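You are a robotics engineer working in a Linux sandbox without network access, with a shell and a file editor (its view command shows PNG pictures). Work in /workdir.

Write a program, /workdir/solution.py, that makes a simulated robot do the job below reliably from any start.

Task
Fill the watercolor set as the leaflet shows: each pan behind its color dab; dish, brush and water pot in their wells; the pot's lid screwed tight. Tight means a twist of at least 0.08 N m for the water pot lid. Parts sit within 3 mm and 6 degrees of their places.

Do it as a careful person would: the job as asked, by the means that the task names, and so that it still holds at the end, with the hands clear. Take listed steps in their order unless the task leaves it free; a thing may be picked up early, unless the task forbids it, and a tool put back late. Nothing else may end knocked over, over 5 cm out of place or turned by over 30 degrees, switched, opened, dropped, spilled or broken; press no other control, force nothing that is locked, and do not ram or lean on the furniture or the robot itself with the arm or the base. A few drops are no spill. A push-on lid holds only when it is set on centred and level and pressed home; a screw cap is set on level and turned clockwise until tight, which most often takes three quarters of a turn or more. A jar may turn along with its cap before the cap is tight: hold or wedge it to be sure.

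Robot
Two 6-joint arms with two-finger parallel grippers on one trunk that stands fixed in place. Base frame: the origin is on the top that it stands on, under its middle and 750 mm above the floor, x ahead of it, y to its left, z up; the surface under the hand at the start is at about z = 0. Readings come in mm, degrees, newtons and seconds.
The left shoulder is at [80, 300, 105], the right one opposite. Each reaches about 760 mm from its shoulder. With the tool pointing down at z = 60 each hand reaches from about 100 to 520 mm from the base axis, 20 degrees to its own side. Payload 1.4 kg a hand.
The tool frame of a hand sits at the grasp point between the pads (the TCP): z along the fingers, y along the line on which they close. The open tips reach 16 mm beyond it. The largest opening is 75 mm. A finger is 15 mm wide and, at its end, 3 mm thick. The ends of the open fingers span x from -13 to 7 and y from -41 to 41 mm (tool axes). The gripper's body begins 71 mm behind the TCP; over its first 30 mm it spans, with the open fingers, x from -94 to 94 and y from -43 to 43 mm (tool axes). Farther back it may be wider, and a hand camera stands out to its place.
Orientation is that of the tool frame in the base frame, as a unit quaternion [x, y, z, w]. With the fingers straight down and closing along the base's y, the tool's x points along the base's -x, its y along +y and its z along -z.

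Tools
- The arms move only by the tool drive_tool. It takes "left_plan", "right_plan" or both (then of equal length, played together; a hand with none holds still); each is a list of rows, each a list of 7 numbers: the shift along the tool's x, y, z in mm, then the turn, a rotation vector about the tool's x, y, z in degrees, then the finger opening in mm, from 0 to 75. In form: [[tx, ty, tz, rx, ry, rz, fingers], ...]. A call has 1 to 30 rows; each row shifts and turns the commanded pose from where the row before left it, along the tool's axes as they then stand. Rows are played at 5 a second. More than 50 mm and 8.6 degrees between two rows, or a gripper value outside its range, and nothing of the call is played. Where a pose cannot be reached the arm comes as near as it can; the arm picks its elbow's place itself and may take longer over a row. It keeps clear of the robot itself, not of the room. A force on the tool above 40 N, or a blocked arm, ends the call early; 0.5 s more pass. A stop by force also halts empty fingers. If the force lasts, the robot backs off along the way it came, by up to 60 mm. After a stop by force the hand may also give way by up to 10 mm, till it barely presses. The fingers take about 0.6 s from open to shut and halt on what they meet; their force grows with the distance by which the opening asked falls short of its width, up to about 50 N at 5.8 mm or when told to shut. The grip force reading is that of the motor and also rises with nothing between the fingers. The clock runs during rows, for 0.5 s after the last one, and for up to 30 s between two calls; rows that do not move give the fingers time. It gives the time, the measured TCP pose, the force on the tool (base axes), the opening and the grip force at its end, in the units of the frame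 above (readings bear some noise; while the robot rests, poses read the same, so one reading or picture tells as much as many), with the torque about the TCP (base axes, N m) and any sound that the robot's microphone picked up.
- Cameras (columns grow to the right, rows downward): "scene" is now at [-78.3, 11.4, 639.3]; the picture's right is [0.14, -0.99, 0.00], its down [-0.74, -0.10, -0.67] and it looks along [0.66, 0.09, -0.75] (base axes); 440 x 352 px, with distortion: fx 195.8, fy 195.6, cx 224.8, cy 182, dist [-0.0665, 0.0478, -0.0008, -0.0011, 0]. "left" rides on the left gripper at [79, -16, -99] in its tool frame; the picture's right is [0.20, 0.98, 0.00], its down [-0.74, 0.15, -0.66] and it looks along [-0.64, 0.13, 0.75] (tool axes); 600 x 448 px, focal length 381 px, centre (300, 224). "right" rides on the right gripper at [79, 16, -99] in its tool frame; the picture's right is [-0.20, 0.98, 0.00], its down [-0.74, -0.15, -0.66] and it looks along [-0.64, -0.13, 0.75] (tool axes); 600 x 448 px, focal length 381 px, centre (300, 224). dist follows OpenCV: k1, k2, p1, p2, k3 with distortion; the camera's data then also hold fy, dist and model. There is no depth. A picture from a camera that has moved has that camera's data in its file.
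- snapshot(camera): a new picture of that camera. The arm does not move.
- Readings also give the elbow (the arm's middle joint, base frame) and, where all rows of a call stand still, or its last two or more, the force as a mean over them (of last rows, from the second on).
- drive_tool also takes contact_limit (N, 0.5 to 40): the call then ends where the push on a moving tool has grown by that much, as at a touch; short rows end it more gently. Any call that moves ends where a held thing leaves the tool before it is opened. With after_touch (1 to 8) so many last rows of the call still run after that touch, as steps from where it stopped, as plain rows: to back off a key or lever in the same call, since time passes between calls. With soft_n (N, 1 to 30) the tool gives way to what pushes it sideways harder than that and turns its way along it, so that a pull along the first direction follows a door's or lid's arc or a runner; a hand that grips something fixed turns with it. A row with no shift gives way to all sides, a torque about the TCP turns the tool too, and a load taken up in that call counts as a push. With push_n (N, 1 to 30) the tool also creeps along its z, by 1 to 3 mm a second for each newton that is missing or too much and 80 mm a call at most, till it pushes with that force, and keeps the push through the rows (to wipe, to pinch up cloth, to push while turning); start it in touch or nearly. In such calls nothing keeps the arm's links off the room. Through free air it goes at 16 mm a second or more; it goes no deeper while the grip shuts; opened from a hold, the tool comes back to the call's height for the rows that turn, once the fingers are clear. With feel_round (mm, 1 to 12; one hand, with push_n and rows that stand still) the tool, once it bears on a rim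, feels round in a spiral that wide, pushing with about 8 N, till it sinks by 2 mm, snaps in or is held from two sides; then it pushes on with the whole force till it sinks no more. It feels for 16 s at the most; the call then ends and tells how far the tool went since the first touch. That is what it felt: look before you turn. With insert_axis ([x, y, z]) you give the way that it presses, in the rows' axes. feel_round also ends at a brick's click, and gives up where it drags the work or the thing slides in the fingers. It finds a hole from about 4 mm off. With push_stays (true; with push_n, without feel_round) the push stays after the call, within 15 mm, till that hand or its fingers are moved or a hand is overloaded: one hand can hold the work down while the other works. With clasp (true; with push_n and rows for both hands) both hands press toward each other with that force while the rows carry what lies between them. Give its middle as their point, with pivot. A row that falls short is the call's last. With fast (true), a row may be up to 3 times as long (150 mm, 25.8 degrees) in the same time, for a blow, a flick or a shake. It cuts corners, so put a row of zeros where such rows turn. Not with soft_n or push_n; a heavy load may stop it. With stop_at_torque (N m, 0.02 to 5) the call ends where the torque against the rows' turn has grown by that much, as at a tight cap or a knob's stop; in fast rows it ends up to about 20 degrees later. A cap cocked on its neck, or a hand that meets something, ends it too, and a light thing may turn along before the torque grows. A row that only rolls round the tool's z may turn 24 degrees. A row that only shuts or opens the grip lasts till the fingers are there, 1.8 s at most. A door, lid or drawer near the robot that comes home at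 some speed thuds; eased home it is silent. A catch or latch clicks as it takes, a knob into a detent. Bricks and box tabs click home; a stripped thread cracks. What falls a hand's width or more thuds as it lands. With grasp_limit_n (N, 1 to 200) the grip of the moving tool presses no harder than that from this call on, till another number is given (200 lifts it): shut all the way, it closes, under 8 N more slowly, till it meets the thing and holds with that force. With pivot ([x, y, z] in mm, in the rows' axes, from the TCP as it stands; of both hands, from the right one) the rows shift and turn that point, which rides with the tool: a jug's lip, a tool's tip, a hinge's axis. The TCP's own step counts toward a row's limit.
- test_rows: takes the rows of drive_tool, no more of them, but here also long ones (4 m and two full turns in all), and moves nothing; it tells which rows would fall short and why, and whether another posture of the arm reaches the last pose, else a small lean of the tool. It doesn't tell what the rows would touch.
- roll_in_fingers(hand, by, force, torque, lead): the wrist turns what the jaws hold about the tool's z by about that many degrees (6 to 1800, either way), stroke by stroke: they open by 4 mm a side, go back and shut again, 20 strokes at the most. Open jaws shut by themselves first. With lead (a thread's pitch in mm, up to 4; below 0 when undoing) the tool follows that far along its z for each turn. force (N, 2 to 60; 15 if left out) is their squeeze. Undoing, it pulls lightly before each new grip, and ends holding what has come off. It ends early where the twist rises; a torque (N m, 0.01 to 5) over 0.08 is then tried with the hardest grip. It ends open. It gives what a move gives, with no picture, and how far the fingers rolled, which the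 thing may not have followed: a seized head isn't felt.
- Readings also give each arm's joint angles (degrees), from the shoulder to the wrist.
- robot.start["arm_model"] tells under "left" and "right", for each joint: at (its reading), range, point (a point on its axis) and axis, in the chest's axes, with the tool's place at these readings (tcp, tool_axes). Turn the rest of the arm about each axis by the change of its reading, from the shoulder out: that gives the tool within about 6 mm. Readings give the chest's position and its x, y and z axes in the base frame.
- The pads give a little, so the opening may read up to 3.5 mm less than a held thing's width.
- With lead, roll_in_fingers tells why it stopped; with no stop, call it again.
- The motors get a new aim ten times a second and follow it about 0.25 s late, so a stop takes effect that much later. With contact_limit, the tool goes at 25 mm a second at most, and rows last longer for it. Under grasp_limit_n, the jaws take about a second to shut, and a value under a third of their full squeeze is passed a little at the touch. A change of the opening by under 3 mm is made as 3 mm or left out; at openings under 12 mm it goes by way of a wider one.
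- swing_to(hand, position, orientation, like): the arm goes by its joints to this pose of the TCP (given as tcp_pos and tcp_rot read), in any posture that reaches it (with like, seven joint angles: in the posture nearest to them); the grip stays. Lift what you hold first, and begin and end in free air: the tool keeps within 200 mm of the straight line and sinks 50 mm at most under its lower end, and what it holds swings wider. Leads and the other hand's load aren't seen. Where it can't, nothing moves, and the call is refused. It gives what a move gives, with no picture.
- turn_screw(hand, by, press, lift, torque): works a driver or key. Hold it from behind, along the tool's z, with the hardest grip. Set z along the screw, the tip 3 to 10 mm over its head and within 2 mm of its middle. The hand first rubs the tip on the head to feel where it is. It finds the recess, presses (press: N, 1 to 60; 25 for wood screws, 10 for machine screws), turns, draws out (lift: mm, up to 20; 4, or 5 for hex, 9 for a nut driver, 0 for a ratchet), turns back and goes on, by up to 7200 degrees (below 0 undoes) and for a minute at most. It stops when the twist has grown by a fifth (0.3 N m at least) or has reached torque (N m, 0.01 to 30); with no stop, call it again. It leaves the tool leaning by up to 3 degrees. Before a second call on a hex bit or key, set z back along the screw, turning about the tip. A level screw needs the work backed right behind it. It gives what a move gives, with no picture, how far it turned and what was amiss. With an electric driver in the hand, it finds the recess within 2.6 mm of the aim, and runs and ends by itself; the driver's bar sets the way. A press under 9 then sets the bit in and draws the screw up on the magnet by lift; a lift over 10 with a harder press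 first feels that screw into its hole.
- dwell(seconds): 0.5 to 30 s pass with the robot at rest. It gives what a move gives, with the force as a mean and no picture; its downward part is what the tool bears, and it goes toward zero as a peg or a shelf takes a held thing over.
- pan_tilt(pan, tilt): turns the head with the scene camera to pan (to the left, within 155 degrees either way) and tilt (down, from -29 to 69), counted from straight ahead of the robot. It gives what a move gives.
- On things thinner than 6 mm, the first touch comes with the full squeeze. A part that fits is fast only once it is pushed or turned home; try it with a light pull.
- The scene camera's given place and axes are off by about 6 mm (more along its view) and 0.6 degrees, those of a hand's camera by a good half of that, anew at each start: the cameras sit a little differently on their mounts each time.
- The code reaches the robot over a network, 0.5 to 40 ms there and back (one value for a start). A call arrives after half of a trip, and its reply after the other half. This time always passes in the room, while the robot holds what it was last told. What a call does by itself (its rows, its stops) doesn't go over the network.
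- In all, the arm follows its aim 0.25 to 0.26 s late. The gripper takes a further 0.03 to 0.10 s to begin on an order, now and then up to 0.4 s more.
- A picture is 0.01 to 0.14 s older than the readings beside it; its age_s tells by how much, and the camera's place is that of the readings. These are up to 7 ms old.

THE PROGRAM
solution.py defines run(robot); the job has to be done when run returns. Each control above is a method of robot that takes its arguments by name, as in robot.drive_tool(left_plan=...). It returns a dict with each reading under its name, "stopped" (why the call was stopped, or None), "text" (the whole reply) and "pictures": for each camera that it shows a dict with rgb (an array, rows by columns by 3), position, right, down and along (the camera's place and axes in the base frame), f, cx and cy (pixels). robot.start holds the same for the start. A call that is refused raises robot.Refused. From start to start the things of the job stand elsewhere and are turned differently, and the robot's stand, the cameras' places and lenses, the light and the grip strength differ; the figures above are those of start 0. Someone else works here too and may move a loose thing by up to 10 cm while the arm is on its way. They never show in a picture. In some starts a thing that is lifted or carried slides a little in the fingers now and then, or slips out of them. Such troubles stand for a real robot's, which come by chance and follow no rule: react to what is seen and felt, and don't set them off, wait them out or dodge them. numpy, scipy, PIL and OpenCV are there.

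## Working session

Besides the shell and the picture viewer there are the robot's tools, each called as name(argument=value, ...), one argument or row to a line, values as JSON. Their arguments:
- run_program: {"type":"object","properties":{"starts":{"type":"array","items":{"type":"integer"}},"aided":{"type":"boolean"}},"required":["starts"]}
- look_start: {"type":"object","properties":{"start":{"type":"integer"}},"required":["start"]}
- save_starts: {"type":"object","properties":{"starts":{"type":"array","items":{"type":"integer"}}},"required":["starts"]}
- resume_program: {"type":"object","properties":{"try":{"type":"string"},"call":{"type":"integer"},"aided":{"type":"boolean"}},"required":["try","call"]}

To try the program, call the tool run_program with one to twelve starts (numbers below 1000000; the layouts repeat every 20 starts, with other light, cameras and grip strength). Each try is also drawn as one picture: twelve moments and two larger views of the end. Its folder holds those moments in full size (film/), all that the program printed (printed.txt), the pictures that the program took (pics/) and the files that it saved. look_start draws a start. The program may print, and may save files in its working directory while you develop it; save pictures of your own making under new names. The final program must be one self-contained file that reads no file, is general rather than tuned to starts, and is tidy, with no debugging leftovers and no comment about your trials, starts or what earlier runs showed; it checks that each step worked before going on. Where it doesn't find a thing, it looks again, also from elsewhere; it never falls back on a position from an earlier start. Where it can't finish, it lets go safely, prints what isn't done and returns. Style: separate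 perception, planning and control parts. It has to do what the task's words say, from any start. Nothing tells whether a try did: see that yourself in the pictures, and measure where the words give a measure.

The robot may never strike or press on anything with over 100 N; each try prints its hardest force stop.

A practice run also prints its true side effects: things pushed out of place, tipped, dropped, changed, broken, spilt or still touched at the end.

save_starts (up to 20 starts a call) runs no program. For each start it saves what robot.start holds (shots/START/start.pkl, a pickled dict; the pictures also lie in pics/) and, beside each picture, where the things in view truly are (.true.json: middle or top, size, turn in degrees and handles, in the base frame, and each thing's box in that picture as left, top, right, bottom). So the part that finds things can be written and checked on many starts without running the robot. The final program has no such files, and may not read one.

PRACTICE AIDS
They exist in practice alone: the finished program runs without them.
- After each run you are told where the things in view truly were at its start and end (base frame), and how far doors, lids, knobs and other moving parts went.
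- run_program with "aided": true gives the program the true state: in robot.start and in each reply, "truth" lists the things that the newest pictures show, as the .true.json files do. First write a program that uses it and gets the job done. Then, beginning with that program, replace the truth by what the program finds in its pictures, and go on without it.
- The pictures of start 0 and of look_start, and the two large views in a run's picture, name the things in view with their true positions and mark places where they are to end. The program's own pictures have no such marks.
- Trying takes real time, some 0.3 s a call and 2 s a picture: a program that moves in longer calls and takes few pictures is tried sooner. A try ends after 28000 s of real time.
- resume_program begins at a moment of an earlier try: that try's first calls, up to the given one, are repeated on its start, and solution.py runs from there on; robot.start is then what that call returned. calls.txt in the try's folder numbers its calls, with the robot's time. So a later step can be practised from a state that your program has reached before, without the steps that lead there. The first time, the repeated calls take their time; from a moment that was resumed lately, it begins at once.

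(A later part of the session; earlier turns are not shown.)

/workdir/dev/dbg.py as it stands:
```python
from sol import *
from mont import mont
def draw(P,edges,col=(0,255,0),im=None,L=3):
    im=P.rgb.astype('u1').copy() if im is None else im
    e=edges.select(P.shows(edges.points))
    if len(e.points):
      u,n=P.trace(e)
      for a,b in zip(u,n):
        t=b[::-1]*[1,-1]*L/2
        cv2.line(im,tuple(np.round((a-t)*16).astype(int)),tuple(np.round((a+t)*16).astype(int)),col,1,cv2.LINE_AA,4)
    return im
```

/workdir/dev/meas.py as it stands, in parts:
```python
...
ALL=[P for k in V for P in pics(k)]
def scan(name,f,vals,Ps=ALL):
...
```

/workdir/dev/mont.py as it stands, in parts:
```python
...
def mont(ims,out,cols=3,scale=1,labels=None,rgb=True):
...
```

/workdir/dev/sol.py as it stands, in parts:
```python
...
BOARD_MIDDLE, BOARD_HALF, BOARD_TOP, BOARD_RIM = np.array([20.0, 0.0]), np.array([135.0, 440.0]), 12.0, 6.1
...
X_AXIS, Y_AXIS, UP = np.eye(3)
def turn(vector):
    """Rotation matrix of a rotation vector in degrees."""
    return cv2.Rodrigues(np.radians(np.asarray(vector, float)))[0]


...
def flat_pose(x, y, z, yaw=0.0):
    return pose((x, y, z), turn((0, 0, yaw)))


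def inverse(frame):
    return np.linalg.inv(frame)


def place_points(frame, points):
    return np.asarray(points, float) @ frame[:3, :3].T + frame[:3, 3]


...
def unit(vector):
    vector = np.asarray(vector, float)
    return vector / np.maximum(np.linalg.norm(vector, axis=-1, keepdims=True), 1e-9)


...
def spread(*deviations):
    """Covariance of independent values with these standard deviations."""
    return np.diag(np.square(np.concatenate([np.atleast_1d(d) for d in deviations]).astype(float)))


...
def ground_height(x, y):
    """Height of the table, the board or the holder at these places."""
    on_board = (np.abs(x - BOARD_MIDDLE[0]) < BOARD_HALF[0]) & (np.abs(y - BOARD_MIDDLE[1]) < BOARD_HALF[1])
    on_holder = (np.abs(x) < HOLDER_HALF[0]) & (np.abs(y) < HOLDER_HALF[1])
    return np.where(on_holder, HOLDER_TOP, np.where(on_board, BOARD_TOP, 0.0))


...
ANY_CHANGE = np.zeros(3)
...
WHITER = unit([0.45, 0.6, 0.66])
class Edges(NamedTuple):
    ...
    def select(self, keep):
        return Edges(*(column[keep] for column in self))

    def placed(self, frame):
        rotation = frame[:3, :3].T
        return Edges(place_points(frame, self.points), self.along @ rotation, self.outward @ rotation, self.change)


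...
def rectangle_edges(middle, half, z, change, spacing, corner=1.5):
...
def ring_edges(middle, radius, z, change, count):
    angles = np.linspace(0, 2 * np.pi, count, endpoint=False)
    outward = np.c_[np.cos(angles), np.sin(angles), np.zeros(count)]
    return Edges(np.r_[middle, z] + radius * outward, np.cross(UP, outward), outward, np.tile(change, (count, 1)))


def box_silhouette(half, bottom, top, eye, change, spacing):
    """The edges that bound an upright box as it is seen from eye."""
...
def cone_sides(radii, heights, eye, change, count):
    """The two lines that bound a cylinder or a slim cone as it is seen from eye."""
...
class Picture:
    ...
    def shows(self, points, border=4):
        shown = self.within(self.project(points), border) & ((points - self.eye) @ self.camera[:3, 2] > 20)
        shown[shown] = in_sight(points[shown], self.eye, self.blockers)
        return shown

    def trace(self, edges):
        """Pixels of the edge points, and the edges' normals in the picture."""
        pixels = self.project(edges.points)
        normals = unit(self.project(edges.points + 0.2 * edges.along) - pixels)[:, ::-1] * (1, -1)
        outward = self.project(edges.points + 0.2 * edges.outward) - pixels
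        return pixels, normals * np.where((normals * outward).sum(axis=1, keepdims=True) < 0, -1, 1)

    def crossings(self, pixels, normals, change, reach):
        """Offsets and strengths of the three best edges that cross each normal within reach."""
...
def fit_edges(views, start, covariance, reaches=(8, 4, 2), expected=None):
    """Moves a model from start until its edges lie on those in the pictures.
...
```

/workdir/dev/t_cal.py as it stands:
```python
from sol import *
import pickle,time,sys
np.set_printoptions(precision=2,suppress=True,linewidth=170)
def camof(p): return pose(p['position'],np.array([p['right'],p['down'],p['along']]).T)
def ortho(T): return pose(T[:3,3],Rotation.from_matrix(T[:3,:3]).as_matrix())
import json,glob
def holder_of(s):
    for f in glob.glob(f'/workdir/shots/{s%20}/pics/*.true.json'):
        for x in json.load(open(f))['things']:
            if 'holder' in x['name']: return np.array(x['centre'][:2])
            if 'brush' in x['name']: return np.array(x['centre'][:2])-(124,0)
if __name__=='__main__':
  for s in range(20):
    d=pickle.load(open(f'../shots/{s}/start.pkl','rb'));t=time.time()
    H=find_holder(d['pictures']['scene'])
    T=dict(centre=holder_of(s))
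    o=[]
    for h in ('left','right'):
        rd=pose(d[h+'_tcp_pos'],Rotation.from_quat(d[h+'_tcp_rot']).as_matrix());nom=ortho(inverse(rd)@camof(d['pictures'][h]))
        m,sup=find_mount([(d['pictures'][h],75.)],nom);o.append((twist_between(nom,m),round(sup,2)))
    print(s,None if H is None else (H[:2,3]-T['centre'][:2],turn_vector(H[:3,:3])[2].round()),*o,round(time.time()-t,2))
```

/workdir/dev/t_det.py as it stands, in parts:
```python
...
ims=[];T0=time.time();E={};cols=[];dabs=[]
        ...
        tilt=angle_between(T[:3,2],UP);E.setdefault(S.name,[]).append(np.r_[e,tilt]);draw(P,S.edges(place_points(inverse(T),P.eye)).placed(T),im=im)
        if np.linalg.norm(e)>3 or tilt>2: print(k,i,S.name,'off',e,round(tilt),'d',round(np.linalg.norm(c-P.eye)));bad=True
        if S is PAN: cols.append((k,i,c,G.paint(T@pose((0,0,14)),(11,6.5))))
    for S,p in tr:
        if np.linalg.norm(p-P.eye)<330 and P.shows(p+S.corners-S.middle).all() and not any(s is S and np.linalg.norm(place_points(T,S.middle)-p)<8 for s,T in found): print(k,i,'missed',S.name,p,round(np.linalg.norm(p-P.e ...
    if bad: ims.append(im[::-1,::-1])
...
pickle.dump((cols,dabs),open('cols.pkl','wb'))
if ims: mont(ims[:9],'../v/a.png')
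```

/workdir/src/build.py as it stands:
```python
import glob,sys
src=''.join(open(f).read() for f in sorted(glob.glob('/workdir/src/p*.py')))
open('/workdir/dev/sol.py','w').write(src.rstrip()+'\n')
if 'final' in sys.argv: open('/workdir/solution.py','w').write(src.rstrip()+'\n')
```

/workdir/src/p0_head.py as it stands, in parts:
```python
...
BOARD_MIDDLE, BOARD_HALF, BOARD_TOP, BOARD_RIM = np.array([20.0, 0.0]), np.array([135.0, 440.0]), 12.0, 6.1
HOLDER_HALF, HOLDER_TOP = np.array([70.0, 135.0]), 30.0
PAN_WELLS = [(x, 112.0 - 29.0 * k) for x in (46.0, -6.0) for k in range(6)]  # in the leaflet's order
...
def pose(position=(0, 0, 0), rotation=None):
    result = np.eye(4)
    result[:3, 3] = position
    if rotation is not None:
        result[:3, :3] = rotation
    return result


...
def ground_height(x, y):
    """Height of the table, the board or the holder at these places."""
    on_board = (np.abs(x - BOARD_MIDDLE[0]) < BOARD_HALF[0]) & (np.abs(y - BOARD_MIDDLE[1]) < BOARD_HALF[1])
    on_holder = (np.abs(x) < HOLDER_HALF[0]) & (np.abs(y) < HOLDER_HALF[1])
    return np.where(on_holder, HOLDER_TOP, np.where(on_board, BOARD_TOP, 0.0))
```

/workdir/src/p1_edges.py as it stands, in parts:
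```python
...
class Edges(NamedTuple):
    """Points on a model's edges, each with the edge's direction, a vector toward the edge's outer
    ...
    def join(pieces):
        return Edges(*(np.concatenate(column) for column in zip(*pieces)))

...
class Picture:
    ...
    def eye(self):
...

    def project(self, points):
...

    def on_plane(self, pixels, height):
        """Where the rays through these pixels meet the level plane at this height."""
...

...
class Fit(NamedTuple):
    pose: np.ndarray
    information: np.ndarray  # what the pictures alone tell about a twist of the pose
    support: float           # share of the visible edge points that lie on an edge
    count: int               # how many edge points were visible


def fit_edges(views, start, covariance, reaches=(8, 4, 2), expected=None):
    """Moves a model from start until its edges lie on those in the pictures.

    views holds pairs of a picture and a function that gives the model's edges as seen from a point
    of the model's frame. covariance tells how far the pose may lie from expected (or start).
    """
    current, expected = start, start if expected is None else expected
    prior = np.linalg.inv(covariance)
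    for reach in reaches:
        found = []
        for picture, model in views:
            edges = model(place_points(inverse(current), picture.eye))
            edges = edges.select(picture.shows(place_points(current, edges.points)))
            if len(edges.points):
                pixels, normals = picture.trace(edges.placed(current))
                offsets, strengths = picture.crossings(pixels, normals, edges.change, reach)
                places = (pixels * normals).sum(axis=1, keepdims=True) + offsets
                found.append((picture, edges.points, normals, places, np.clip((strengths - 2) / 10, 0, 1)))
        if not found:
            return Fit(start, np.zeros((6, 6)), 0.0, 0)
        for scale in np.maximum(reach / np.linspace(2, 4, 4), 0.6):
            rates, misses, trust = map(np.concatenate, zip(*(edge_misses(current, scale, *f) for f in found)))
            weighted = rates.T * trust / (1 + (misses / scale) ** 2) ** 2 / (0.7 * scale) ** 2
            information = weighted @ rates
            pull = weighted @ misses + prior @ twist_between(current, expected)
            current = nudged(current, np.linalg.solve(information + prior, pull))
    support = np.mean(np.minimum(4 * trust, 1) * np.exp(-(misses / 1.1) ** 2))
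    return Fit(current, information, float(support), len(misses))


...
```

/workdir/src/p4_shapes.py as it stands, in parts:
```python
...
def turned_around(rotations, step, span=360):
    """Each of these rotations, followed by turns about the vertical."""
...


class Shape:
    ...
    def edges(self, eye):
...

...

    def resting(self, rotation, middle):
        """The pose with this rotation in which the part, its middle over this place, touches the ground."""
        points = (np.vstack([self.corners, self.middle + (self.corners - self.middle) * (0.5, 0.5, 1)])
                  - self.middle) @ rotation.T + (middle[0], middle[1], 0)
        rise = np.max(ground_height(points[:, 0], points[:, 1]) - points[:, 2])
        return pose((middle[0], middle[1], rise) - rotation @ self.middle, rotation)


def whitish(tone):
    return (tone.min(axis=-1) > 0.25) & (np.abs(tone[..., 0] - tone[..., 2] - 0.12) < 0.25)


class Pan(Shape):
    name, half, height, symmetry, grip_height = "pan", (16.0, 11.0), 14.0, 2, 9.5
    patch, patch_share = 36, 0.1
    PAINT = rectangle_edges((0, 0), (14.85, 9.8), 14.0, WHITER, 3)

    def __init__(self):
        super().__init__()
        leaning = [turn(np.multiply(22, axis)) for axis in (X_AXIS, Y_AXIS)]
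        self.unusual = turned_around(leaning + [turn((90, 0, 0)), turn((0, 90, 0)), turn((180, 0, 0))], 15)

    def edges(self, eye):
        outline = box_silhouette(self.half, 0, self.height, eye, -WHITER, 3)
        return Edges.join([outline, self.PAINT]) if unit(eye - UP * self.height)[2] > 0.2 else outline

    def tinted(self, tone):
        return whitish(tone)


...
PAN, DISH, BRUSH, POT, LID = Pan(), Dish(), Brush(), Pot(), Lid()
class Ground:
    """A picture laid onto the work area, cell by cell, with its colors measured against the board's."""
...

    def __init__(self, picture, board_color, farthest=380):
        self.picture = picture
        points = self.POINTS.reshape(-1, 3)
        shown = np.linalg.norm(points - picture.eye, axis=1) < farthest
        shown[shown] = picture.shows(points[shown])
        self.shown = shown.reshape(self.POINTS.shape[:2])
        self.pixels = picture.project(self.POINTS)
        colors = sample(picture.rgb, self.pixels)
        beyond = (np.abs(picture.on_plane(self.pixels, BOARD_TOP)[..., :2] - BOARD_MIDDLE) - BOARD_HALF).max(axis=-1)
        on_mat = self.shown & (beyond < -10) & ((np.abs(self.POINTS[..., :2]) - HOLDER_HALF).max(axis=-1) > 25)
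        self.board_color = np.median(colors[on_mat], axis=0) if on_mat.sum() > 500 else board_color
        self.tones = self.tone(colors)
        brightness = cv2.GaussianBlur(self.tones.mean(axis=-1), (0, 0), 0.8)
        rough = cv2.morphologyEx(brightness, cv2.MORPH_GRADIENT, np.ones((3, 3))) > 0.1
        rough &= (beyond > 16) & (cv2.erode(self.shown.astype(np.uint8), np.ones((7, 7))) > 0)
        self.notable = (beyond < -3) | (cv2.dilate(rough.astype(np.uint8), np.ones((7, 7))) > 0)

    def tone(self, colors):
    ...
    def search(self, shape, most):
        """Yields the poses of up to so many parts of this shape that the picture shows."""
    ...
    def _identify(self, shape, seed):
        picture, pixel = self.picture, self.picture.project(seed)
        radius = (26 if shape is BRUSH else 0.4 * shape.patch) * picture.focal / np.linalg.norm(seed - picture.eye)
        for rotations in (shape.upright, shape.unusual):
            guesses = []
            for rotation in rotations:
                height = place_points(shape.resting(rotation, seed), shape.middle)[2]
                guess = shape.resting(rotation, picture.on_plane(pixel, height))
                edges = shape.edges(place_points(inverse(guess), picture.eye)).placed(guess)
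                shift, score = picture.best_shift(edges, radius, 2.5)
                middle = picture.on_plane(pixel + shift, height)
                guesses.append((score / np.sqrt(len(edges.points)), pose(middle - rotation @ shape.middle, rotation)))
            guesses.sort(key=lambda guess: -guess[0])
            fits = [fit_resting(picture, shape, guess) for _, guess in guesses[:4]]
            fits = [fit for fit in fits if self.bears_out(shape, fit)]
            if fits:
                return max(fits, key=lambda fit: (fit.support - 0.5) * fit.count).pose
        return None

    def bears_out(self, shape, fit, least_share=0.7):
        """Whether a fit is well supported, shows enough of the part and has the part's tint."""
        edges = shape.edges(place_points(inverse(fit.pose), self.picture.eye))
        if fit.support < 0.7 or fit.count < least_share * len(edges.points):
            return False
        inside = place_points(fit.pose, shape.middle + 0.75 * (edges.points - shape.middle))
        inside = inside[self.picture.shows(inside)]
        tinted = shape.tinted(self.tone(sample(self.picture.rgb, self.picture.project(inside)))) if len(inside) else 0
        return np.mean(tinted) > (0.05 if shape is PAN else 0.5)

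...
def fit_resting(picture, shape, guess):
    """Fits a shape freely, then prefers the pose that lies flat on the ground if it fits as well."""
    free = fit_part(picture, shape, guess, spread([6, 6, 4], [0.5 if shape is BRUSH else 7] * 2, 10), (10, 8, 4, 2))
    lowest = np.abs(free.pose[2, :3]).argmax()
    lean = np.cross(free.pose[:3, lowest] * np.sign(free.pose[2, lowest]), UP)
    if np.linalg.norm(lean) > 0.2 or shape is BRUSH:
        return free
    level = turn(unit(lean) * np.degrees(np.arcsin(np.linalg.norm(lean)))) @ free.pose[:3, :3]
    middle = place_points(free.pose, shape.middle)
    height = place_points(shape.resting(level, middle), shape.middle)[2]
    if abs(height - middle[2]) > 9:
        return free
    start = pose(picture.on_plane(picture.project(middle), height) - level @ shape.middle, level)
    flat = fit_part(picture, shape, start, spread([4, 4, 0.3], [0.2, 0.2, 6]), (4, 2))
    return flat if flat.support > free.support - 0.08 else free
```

```bash
cd /workdir; python3 - <<'E'
s=open('/workdir/src/p1_edges.py').read()
s=s.replace('''    count: int               # how many edge points were visible
''','''    weakest: float           # the same share among the edges that face the least supported way
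    count: int               # how many edge points were visible

''')
s=s.replace("return Fit(start, np.zeros((6, 6)), 0.0, 0)","return Fit(start, np.zeros((6, 6)), 0.0, 0.0, 0)")
s=s.replace('''    support = np.mean(np.minimum(4 * trust, 1) * np.exp(-(misses / 1.1) ** 2))
    return Fit(current, information, float(support), len(misses))
''','''    support = np.minimum(4 * trust, 1) * np.exp(-(misses / 1.1) ** 2)
    normals = np.concatenate([f[2] for f in found])
    alike = normals @ normals.T > 0.85
    weakest = np.min((alike @ support + 2 * support.mean()) / (alike.sum(axis=1) + 2))
    return Fit(current, information, float(support.mean()), float(weakest), len(misses))
''')
s=s.replace("visible\n\n\n\n","visible\n\n\n")
open('/workdir/src/p1_edges.py','w').write(s)
s=open('/workdir/src/p3_marks.py').read()
s=s.replace("0.0, 0)","0.0, 0.0, 0)")
open('/workdir/src/p3_marks.py','w').write(s)
s=open('/workdir/src/p4_shapes.py').read()
s=s.replace('''        leaning = [turn(np.multiply(22, axis)) for axis in (X_AXIS, Y_AXIS)]
        self.unusual = turned_around(leaning + [turn((90, 0, 0)), turn((0, 90, 0)), turn((180, 0, 0))], 15)
''','''        self.unusual = (turned_around([turn((22, 0, 0)), turn((0, 22, 0))], 15)
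                        + turned_around([turn((90, 0, 0)), turn((0, 90, 0))], 15, 180))
''')
s=s.replace('''        return Edges.join([outline, self.PAINT]) if unit(eye - UP * self.height)[2] > 0.2 else outline
''','''        rim_shows = (eye[2] - self.height) / (eye @ eye) > 1 / 330
        return Edges.join([outline, self.PAINT]) if rim_shows else outline
''')
s=s.replace("farthest=380","farthest=320")
s=s.replace('''        beyond = (np.abs(picture.on_plane(self.pixels, BOARD_TOP)[..., :2] - BOARD_MIDDLE) - BOARD_HALF).max(axis=-1)
''','''        behind = picture.on_plane(self.pixels, BOARD_TOP)[..., :2] - BOARD_MIDDLE
        beyond = (np.abs(behind) - BOARD_HALF).max(axis=-1)
''')
s=s.replace('''        self.notable = (beyond < -3) | (cv2.dilate(rough.astype(np.uint8), np.ones((7, 7))) > 0)
''','''        rough = (cv2.dilate(rough.astype(np.uint8), np.ones((7, 7))) > 0) & (behind[..., 0] < BOARD_HALF[0])
        self.notable = (beyond < -3) | rough
''')
s=s.replace("if fit.support < 0.7 or fit.count","if fit.support < 0.7 or fit.weakest < 0.45 or fit.count")
open('/workdir/src/p4_shapes.py','w').write(s)
s=open('/workdir/dev/t_det.py').read()
s=s.replace("print(k,i,S.name,'off',e,round(tilt),'d',round(np.linalg.norm(c-P.eye)));bad=True","msg.append((k[0][9:],k[1][0],i,S.name,'off',e.round().tolist(),round(tilt),round(np.linalg.norm(c-P.eye))));bad=True;crops.append((im,P.project(c)))")
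s=s.replace("print(k,i,'missed',S.name,p,round(np.linalg.norm(p-P.eye)));bad=True","msg.append((k[0][9:],k[1][0],i,'missed',S.name,round(np.linalg.norm(p-P.eye))));bad=True;crops.append((im,P.project(p)))").replace("<330 and","<300 and")
s=s.replace("ims=[];","msg=[];crops=[];ims=[];").replace("if ims: mont(ims[:9],'../v/a.png')","""print(len(msg))
for j,m in enumerate(msg[:24]): print(j,*m)
if crops: mont([np.pad(im,((50,50),(50,50),(0,0)))[int(u[1]):int(u[1])+100,int(u[0]):int(u[0])+100][::-1,::-1] for im,u in crops[:24]],'../v/a.png',cols=8,scale=2.2)""")
open('/workdir/dev/t_det.py','w').write(s)
E
python3 src/build.py; cd dev; python3 t_det.py
```

```text
94.92539763450623
pan 94 [ 1.18 -0.75 -0.32  0.13] [15.46 48.04  2.26  6.7 ]
water pot 3 [ 0.58 -1.28 -0.94  0.28] [0.75 0.47 0.03 0.09]
brush 3 [ 9.03 -1.47 -5.38  0.41] [1.85 2.81 1.07 0.03]
lid 1 [0.16 0.6  0.4  0.25] [0. 0. 0. 0.]
46
0 0 l 12 pan off [-0.0, -1.0, 1.0] 6 292
1 0 l 12 pan off [60.0, 173.0, 5.0] 22 318
2 0 l 24 pan off [4.0, 5.0, -3.0] 1 308
3 0 l 34 pan off [1.0, 1.0, -1.0] 3 258
4 0 r 6 pan off [2.0, -2.0, -2.0] 1 203
5 0 r 6 pan off [59.0, 171.0, 7.0] 22 271
6 0 r 18 pan off [2.0, 3.0, -2.0] 3 303
7 0 r 20 pan off [2.0, -2.0, -3.0] 0 237
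8 0 r 20 pan off [4.0, -7.0, -1.0] 18 331
9 0 r 24 pan off [4.0, 4.0, -3.0] 0 333
10 0 r 32 pan off [-2.0, 0.0, 1.0] 11 289
11 13 l 0 pan off [44.0, 150.0, 4.0] 27 267
12 13 l 10 brush off [6.0, 1.0, -3.0] 0 294
13 13 l 10 pan off [3.0, -4.0, -2.0] 0 294
14 13 l 20 pan off [4.0, 5.0, -2.0] 1 315
15 13 l 20 missed pan 217
16 13 l 28 pan off [3.0, -7.0, -3.0] 1 334
17 13 l 34 brush off [11.0, -6.0, -6.0] 0 298
18 13 r 0 pan off [3.0, 3.0, -3.0] 0 259
19 13 r 2 pan off [-9.0, -8.0, 8.0] 22 273
20 13 r 2 pan off [55.0, 151.0, 4.0] 22 328
21 13 r 6 pan off [3.0, -3.0, -4.0] 1 278
22 13 r 8 pan off [-1.0, 4.0, -3.0] 4 281
23 13 r 8 pan off [2.0, 4.0, -2.0] 2 285
```

View /workdir/v/a.png

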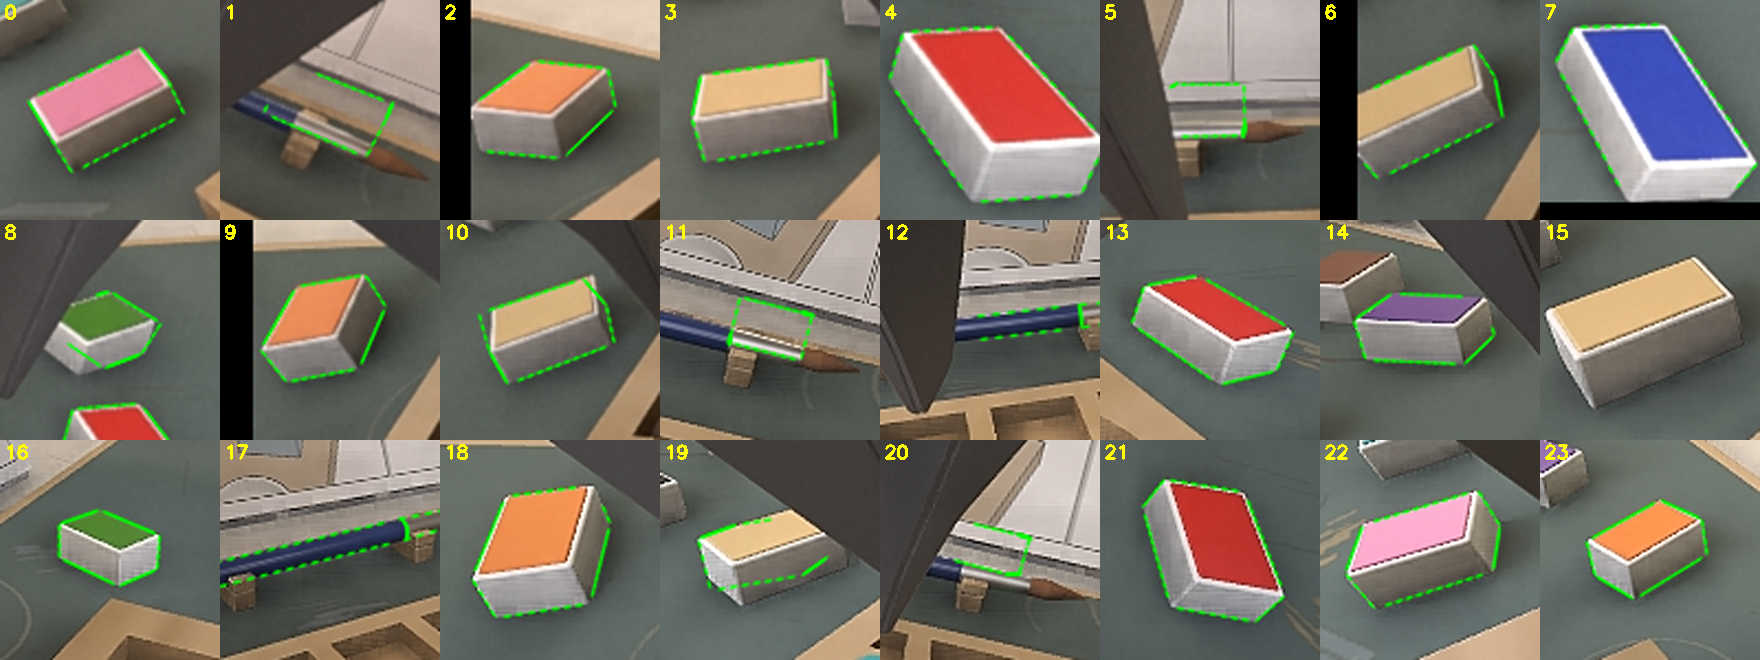

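```bash
cd /workdir/dev; cat > meas4.py <<'E'
from meas import *
from scipy.optimize import least_squares
S=[]
for P in ALL:
    for t in P.truth:
        if 'large' in t['name']:
            c=np.array(t['centre'],float);c[:2]-=P.H[:2];T=flat_pose(c[0],c[1],12,t['yaw']+90)
            if np.linalg.norm(c-P.eye)<260 and P.shows(place_points(T,PAN.corners*1.2)).all() and abs(c[1])<200: S.append([P,T])
print(len(S))
def model(v,eye):
    hx,hy,top,px,py,pz,bx,by,bz=v
    a=rectangle_edges((0,0),(hx,hy),top,-WHITER,4);b=rectangle_edges((0,0),(px,py),pz,WHITER,4);c=rectangle_edges((0,0),(bx,by),bz,ANY_CHANGE,4)
    near=lambda e:((eye-e.points)*e.outward).sum(1)>40
    far=lambda e:((eye-e.points)*e.outward).sum(1)<-40
    return [a,b,c]
v=np.array([16,11,13.6,14.85,9.8,14,16,11,0.])
for it in range(3):
    obs=[]
    for s in S:
        P,T=s;eye=place_points(inverse(T),P.eye);E=model(v,eye);keep=np.concatenate([np.ones(len(E[0].points)*2,bool)[:len(E[0].points)],np.ones(len(E[1].points),bool),((eye-E[2].points)*E[2].outward).sum(1)>40])
        e=Edges.join(E).select(keep);ft=fit_edges([(P,lambda _:e)],T,spread([2,2,.01],[.01,.01,2]),(4,2));s[1]=T=ft.pose
        u,n=P.trace(e.placed(T));off,st=P.crossings(u,n,e.change,1.5);ok=st[:,0]>5
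        obs.append((P,T,eye,keep,n,(u*n).sum(1)+off[:,0],ok,[len(x.points) for x in E]))
    def res(w):
        r=[]
        for P,T,eye,keep,n,pl,ok,cnt in obs:
            base=model(v,eye);pts=np.concatenate([b.points*[w[3*i]/v[3*i],w[3*i+1]/v[3*i+1],0]+[0,0,w[3*i+2]] for i,b in enumerate(base)])[keep]
            r.append(((P.project(place_points(T,pts))*n).sum(1)-pl)[ok])
        return np.r_[np.concatenate(r),(w-v)*.5]
    o=least_squares(res,v,loss='soft_l1',f_scale=.3);v=o.x;print(v,np.std(o.fun),np.mean(np.concatenate([x[6] for x in obs])))
E
python3 meas4.py
```

```text
26
[16.1  11.02 13.52 14.68  9.71 13.82 15.97 10.94  0.47] 0.3352062361767157 0.966321243523316
[16.11 11.02 13.5  14.67  9.71 13.81 16.02 10.98  0.55] 0.31911137334614004 0.9689119170984456
[16.11 11.02 13.49 14.67  9.71 13.81 16.03 10.99  0.57] 0.3179964208918365 0.9689119170984456
```

```bash
cd /workdir; python3 - <<'E'
s=open('/workdir/src/p4_shapes.py').read()
s=s.replace('''    PAINT = rectangle_edges((0, 0), (14.85, 9.8), 14.0, WHITER, 3)
''','''    RIM, PAINT = rectangle_edges((0, 0), half, 13.5, -WHITER, 3), rectangle_edges((0, 0), (14.7, 9.7), 13.85, WHITER, 3)
''')
s=s.replace('''        outline = box_silhouette(self.half, 0, self.height, eye, -WHITER, 3)
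        rim_shows = (eye[2] - self.height) / (eye @ eye) > 1 / 330
        return Edges.join([outline, self.PAINT]) if rim_shows else outline
''','''        outline = box_silhouette(self.half, 0.3, 13.5, eye, ANY_CHANGE, 4)
        if unit(eye - UP * self.height)[2] < 0.2:
            return outline
        return Edges.join([outline.select(outline.points[:, 2] < 13), self.RIM, self.PAINT])
''')
s=s.replace('''            fits = [fit for fit in fits if self.bears_out(shape, fit)]
''','''            fits = [fit for fit in fits if self.bears_out(shape, fit, 0.6 if shape is BRUSH else 0.75)]
''')
s=s.replace('''        if fit.support < 0.7 or fit.weakest < 0.45 or fit.count < least_share * len(edges.points):
''','''        care = 0.0 if fit.pose[2, 2] > 0.99 else 0.1
        if fit.support < 0.7 + care or fit.weakest < 0.45 + care or fit.count < (least_share + care) * len(edges.points):
''')
s=s.replace('''    if np.linalg.norm(lean) > 0.2 or shape is BRUSH:
''','''    if np.linalg.norm(lean) > 0.2:
''')
open('/workdir/src/p4_shapes.py','w').write(s)
s=open('/workdir/src/p0_head.py').read()
s=s.replace('''    """Height of the table, the board or the holder at these places."""
    on_board = (np.abs(x - BOARD_MIDDLE[0]) < BOARD_HALF[0]) & (np.abs(y - BOARD_MIDDLE[1]) < BOARD_HALF[1])
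    on_holder = (np.abs(x) < HOLDER_HALF[0]) & (np.abs(y) < HOLDER_HALF[1])
    return np.where(on_holder, HOLDER_TOP, np.where(on_board, BOARD_TOP, 0.0))
''','''    """Height of what a part would rest on at these places."""
    tops = ((BOARD_MIDDLE, BOARD_HALF, BOARD_TOP), ((0, 0), HOLDER_HALF, HOLDER_TOP),
            (REST_MIDDLE, (3, REST_HALF[1]), REST_FLOOR))
    return np.max([top * ((np.abs(x - middle[0]) < half[0]) & (np.abs(y - middle[1]) < half[1]))
                   for middle, half, top in tops], axis=0)
''')
s=s.replace("HOLDER_HALF, HOLDER_TOP = np","REST_MIDDLE, REST_HALF, REST_FLOOR, REST_TOP = (124.5, 0.0), (8.5, 39.0), 19.0, 25.0  # the brush's two rests\nHOLDER_HALF, HOLDER_TOP = np")
open('/workdir/src/p0_head.py','w').write(s)
s=open('/workdir/src/p4_shapes.py').read()
s=s.replace('''        points = (np.vstack([self.corners, self.middle + (self.corners - self.middle) * (0.5, 0.5, 1)])
                  - self.middle) @ rotation.T + (middle[0], middle[1], 0)
''','''        points = np.vstack([(self.corners - self.middle) * (share, share, 1) for share in (1, 0.7, 0.35)])
        points = points @ rotation.T + (middle[0], middle[1], 0)
''')
open('/workdir/src/p4_shapes.py','w').write(s)
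E
python3 src/build.py; cd dev; python3 t_det.py
```

```text
108.45733451843262
pan 80 [ 0.5  -0.43 -0.07  0.11] [ 7.19 27.99  1.32  9.26]
water pot 2 [ 0.49 -1.23 -0.98  0.29] [0.09 0.05 0.03 0.01]
brush 3 [ 6.47  0.92 -3.38  0.01] [4.54 4.36 2.8  0.18]
lid 1 [0.16 0.6  0.4  0.25] [0. 0. 0. 0.]
9
0 0 l 2 pan off [-0.0, 5.0, 4.0] 67 254
1 0 l 8 pan off [1.0, -3.0, 6.0] 22 334
2 13 l 0 pan off [40.0, 152.0, 6.0] 27 262
3 13 l 10 brush off [6.0, 1.0, -3.0] 0 294
4 13 l 14 brush off [12.0, -8.0, -7.0] 0 287
5 13 l 16 pan off [-3.0, -6.0, 3.0] 24 290
6 13 l 18 pan off [35.0, 147.0, 6.0] 25 278
7 13 r 2 pan off [39.0, 141.0, 5.0] 22 315
8 15 l 4 missed pan 295
```

View /workdir/v/a.png

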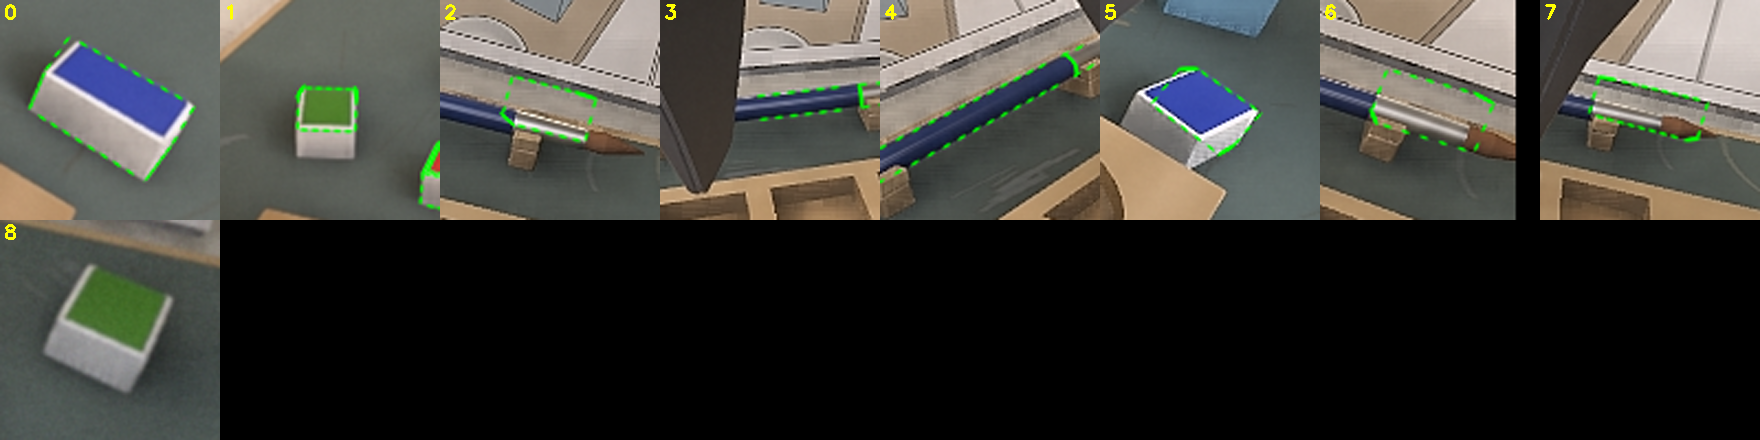

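```bash
cd /workdir; python3 - <<'E'
s=open('/workdir/src/p4_shapes.py').read()
i=s.index('    def resting(');j=s.index('def whitish')
s=s[:i]+'''    def rest_height(self, rotation, middles):
        """How high the part's middle lies over each of these places when the part touches the ground."""
        points = np.vstack([(self.corners - self.middle) * (share, share, 1) for share in (1, 0.7, 0.35)]) @ rotation.T
        x, y = (np.asarray(middles)[..., None, k] + points[:, k] for k in (0, 1))
        return np.max(ground_height(x, y) - points[:, 2], axis=-1)

    def at(self, middle, rotation):
        return pose(middle - rotation @ self.middle, rotation)

    def resting_on_ray(self, picture, pixel, rotation):
        """The nearest pose with this rotation that touches the ground and has its middle at this pixel."""
        middles = picture.on_plane(pixel, np.arange(65.0, 0, -1)[:, None])
        heights = self.rest_height(rotation, middles)
        first = np.argmax(heights >= middles[:, 2])
        return self.at(picture.on_plane(pixel, min(heights[first], middles[first, 2] + 1)), rotation)


'''+s[j:]
s=s.replace('''                height = place_points(shape.resting(rotation, seed), shape.middle)[2]
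                guess = shape.resting(rotation, picture.on_plane(pixel, height))
''','''                guess = shape.resting_on_ray(picture, pixel, rotation)
''')
s=s.replace('''                middle = picture.on_plane(pixel + shift, height)
                guesses.append((score / np.sqrt(len(edges.points)), pose(middle - rotation @ shape.middle, rotation)))
            guesses.sort(key=lambda guess: -guess[0])
            fits = [fit_resting(picture, shape, guess) for _, guess in guesses[:4]]
''','''                guesses.append((score / np.sqrt(len(edges.points)), pixel + shift, rotation))
            guesses.sort(key=lambda guess: -guess[0])
            fits = [fit_resting(picture, shape, shape.resting_on_ray(picture, *guess[1:])) for guess in guesses[:4]]
''')
i=s.index('    height = place_points(shape.resting(level');j=s.index('    flat = fit_part')
s=s[:i]+'''    start = shape.resting_on_ray(picture, picture.project(middle), level)
    if abs(place_points(start, shape.middle)[2] - middle[2]) > 9:
        return free
'''+s[j:]
s=s.replace('''        care = 0.0 if fit.pose[2, 2] > 0.99 else 0.1
''','''        care = 0.0 if fit.pose[2, 2] > 0.99 else 0.1
        askew = np.abs(fit.pose[2, :3]).max() < 0.99
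        if shape is PAN and askew and unit(self.picture.eye - fit.pose[:3, 3]) @ fit.pose[:3, 2] < 0.4:
            return False
''')
open('/workdir/src/p4_shapes.py','w').write(s)
E
python3 src/build.py; cd dev; cat > t_br.py <<'E'
from meas import *
ims=[];n=0
T0=flat_pose(124.6,0,19,-90)
for P in ALL:
    if np.linalg.norm(T0[:3,3]-P.eye)>280: continue
    e=BRUSH.edges(place_points(inverse(T0),P.eye)).placed(T0);sh=P.shows(e.points).mean()
    if sh<.6: continue
    f=fit_resting(P,BRUSH,T0);G=Ground(P,None);ok=G.bears_out(BRUSH,f,.6);fb=list(P.blockers);fo=list(G.search(BRUSH,1));P.blockers=fb
    print(round(sh,2),round(f.support,2),round(f.weakest,2),f.pose[:3,3],ok,fo[0][:3,3] if fo else None);n+=1
    if n<=6: ims.append(draw(P,BRUSH.edges(place_points(inverse(f.pose),P.eye)).placed(f.pose))[::-1,::-1][100:350])
    if n>14: break
mont(ims,'../v/a.png',cols=2,scale=1.5)
E
python3 t_br.py
```

```text
0.79 0.69 0.59 [125.18   1.81  18.74] False None
0.9 0.85 0.79 [128.56   0.37  14.85] False None
0.61 0.82 0.75 [124.84   2.04  19.02] False None
0.69 0.79 0.69 [128.05  -1.03  15.66] False None
0.62 0.74 0.62 [124.68   2.26  18.98] False None
0.87 0.66 0.52 [127.07   1.81  19.12] False None
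0.73 0.86 0.78 [127.81  -1.94  15.37] True None
1.0 0.76 0.63 [125.06   2.09  19.06] False None
0.62 0.77 0.67 [129.11   1.56  16.48] False None
0.79 0.8 0.76 [128.82   1.63  16.27] False None
0.8 0.85 0.76 [125.22   2.19  19.01] False None
0.7 0.77 0.73 [128.11   1.17  15.72] False None
0.89 0.79 0.68 [125.15   1.74  18.97] True [125.15   1.74  18.97]
0.63 0.64 0.51 [125.18   1.73  19.03] False None
0.68 0.71 0.65 [126.86   2.76  16.85] False None
```

View /workdir/v/a.png

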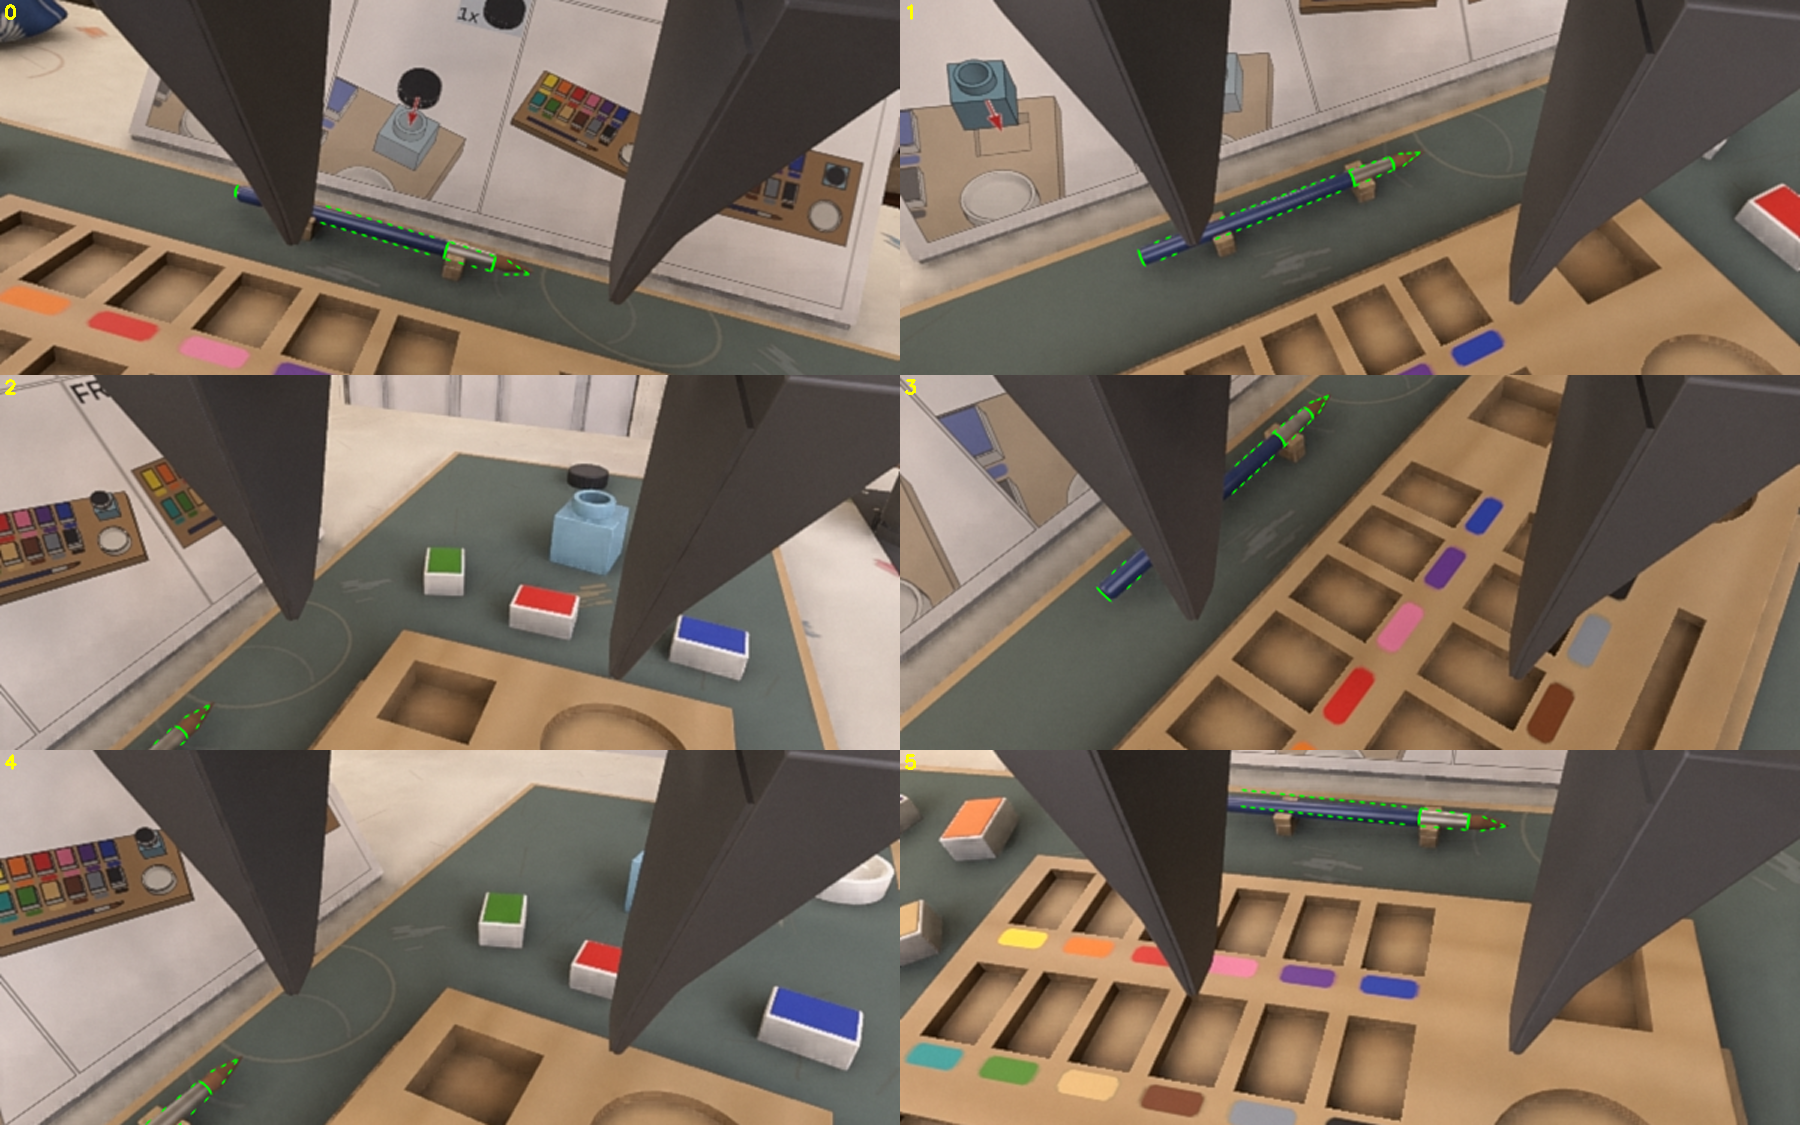

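```bash
cd /workdir/dev; cat > meas5.py <<'E'
from meas import *
T0=flat_pose(124.6,0,19,-90);Y=unit([.45,.45,-.77])
Ps=[P for P in ALL if np.linalg.norm(T0[:3,3]-P.eye)<270]
F=T0@BRUSH.FROM_SHAFT
def ring(z,r,ch,P,sg=1):
    eye=place_points(inverse(F),P.eye);e=ring_edges((0,0),r,z,ch,24);fa=e.outward@unit(eye*(1,1,0))*(-1 if z<-60 and eye[2]<z else 1)
    return e._replace(outward=np.tile(UP*sg,(24,1))).select(fa>.6).placed(F)
import io,contextlib
def q(*a):
    s=io.StringIO()
    with contextlib.redirect_stdout(s): scan(*a)
    import re;print(re.sub(r'(\.\d)\d+',r'\1',s.getvalue()).strip())
q('butt',lambda z,P:ring(z,4,Y,P,-1),np.arange(-73,-66,.5),Ps)
q('ferr',lambda z,P:ring(z,4,BRIGHTER,P),np.arange(27,35,.5),Ps)
q('hair',lambda z,P:ring(z,3.4,-WHITER,P),np.arange(49,57,.5),Ps)
for zz in ((-68,-45),(-25,0),(0,26)):
  q('r',lambda r,P:cone_sides((r,r),zz,place_points(inverse(F),P.eye),Y,10).placed(F),np.arange(3,5,.2),Ps)
q('rf',lambda r,P:cone_sides((r,r),(42,50),place_points(inverse(F),P.eye),-BRIGHTER,10).placed(F),np.arange(2.6,4.6,.2),Ps)
for z in (55,58,61,64,67):
  q(f'rt{z}',lambda r,P:cone_sides((r,r),(z-1,z+1),place_points(inverse(F),P.eye),unit([-1,.3,.5]),3).placed(F),np.arange(.3,4,.3),Ps)
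E
python3 meas5.py
```

```text
butt -69.5 {-73.0: 0.3, -72.5: 0.4, -72.0: 0.8, -71.5: 1.6, -71.0: 3.2, -70.5: 6.5, -70.0: 10.3, -69.5: 11.5, -69.0: 9.6, -68.5: 7.0, -68.0: 4.6, -67.5: 3.0, -67.0: 1.8, -66.5: 1.2}
ferr 30.0 {27.0: 0.6, 27.5: 0.3, 28.0: -0.0, 28.5: 0.8, 29.0: 7.0, 29.5: 47.2, 30.0: 81.1, 30.5: 28.7, 31.0: 7.6, 31.5: 5.3, 32.0: 2.0, 32.5: 1.6, 33.0: 1.6, 33.5: 1.6, 34.0: 1.3, 34.5: 1.2}
hair 52.0 {49.0: 2.2, 49.5: 3.0, 50.0: 4.3, 50.5: 5.4, 51.0: 6.3, 51.5: 14.6, 52.0: 43.5, 52.5: 28.7, 53.0: 5.6, 53.5: 1.7, 54.0: 1.1, 54.5: 0.8, 55.0: 0.8, 55.5: 0.8, 56.0: 0.6, 56.5: 0.5}
r 3.8 {3.0: 8.6, 3.2: 9.8, 3.4: 11.3, 3.6: 12.6, 3.8: 13.3, 4.0: 13.0, 4.2: 11.6, 4.4: 9.8, 4.6: 8.0, 4.8: 6.3}
r 3.8 {3.0: 9.6, 3.2: 11.1, 3.4: 12.6, 3.6: 13.6, 3.8: 13.8, 4.0: 13.0, 4.2: 11.3, 4.4: 9.1, 4.6: 7.0, 4.8: 5.5}
r 3.6 {3.0: 9.8, 3.2: 11.3, 3.4: 12.6, 3.6: 13.3, 3.8: 13.3, 4.0: 12.3, 4.2: 10.8, 4.4: 9.0, 4.6: 7.1, 4.8: 5.5}
rf 3.6 {2.6: -8.3, 2.8: -1.7, 3.0: 11.6, 3.2: 27.5, 3.4: 39.0, 3.6: 41.5, 3.8: 34.0, 4.0: 21.2, 4.2: 9.0, 4.4: 1.2}
rt55 3.0 {0.3: 0.3, 0.6: 0.6, 0.9: 1.0, 1.2: 1.7, 1.5: 2.7, 1.8: 4.3, 2.1: 6.6, 2.4: 9.1, 2.7: 11.1, 3.0: 11.8, 3.3: 11.3, 3.6: 9.6, 3.9: 7.0}
rt58 3.0 {0.3: 0.4, 0.6: 0.8, 0.9: 1.2, 1.2: 2.0, 1.5: 3.0, 1.8: 4.5, 2.1: 6.5, 2.4: 8.8, 2.7: 10.6, 3.0: 11.1, 3.3: 10.6, 3.6: 9.5, 3.9: 7.4}
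rt61 2.4 {0.3: 0.6, 0.6: 1.3, 0.9: 2.5, 1.2: 4.0, 1.5: 6.0, 1.8: 8.3, 2.1: 10.0, 2.4: 10.6, 2.7: 10.3, 3.0: 9.1, 3.3: 7.0, 3.6: 4.6, 3.9: 2.2}
rt64 1.8 {0.3: 2.0, 0.6: 4.4, 0.9: 6.9, 1.2: 9.0, 1.5: 10.1, 1.8: 10.6, 2.1: 10.1, 2.4: 8.8, 2.7: 6.4, 3.0: 3.7, 3.3: 1.3, 3.6: -0.0, 3.9: -0.8}
rt67 1.2 {0.3: 4.6, 0.6: 8.1, 0.9: 9.8, 1.2: 10.1, 1.5: 9.5, 1.8: 8.0, 2.1: 5.6, 2.4: 3.2, 2.7: 1.2, 3.0: -0.0, 3.3: -0.8, 3.6: -1.2, 3.9: -1.3}
```

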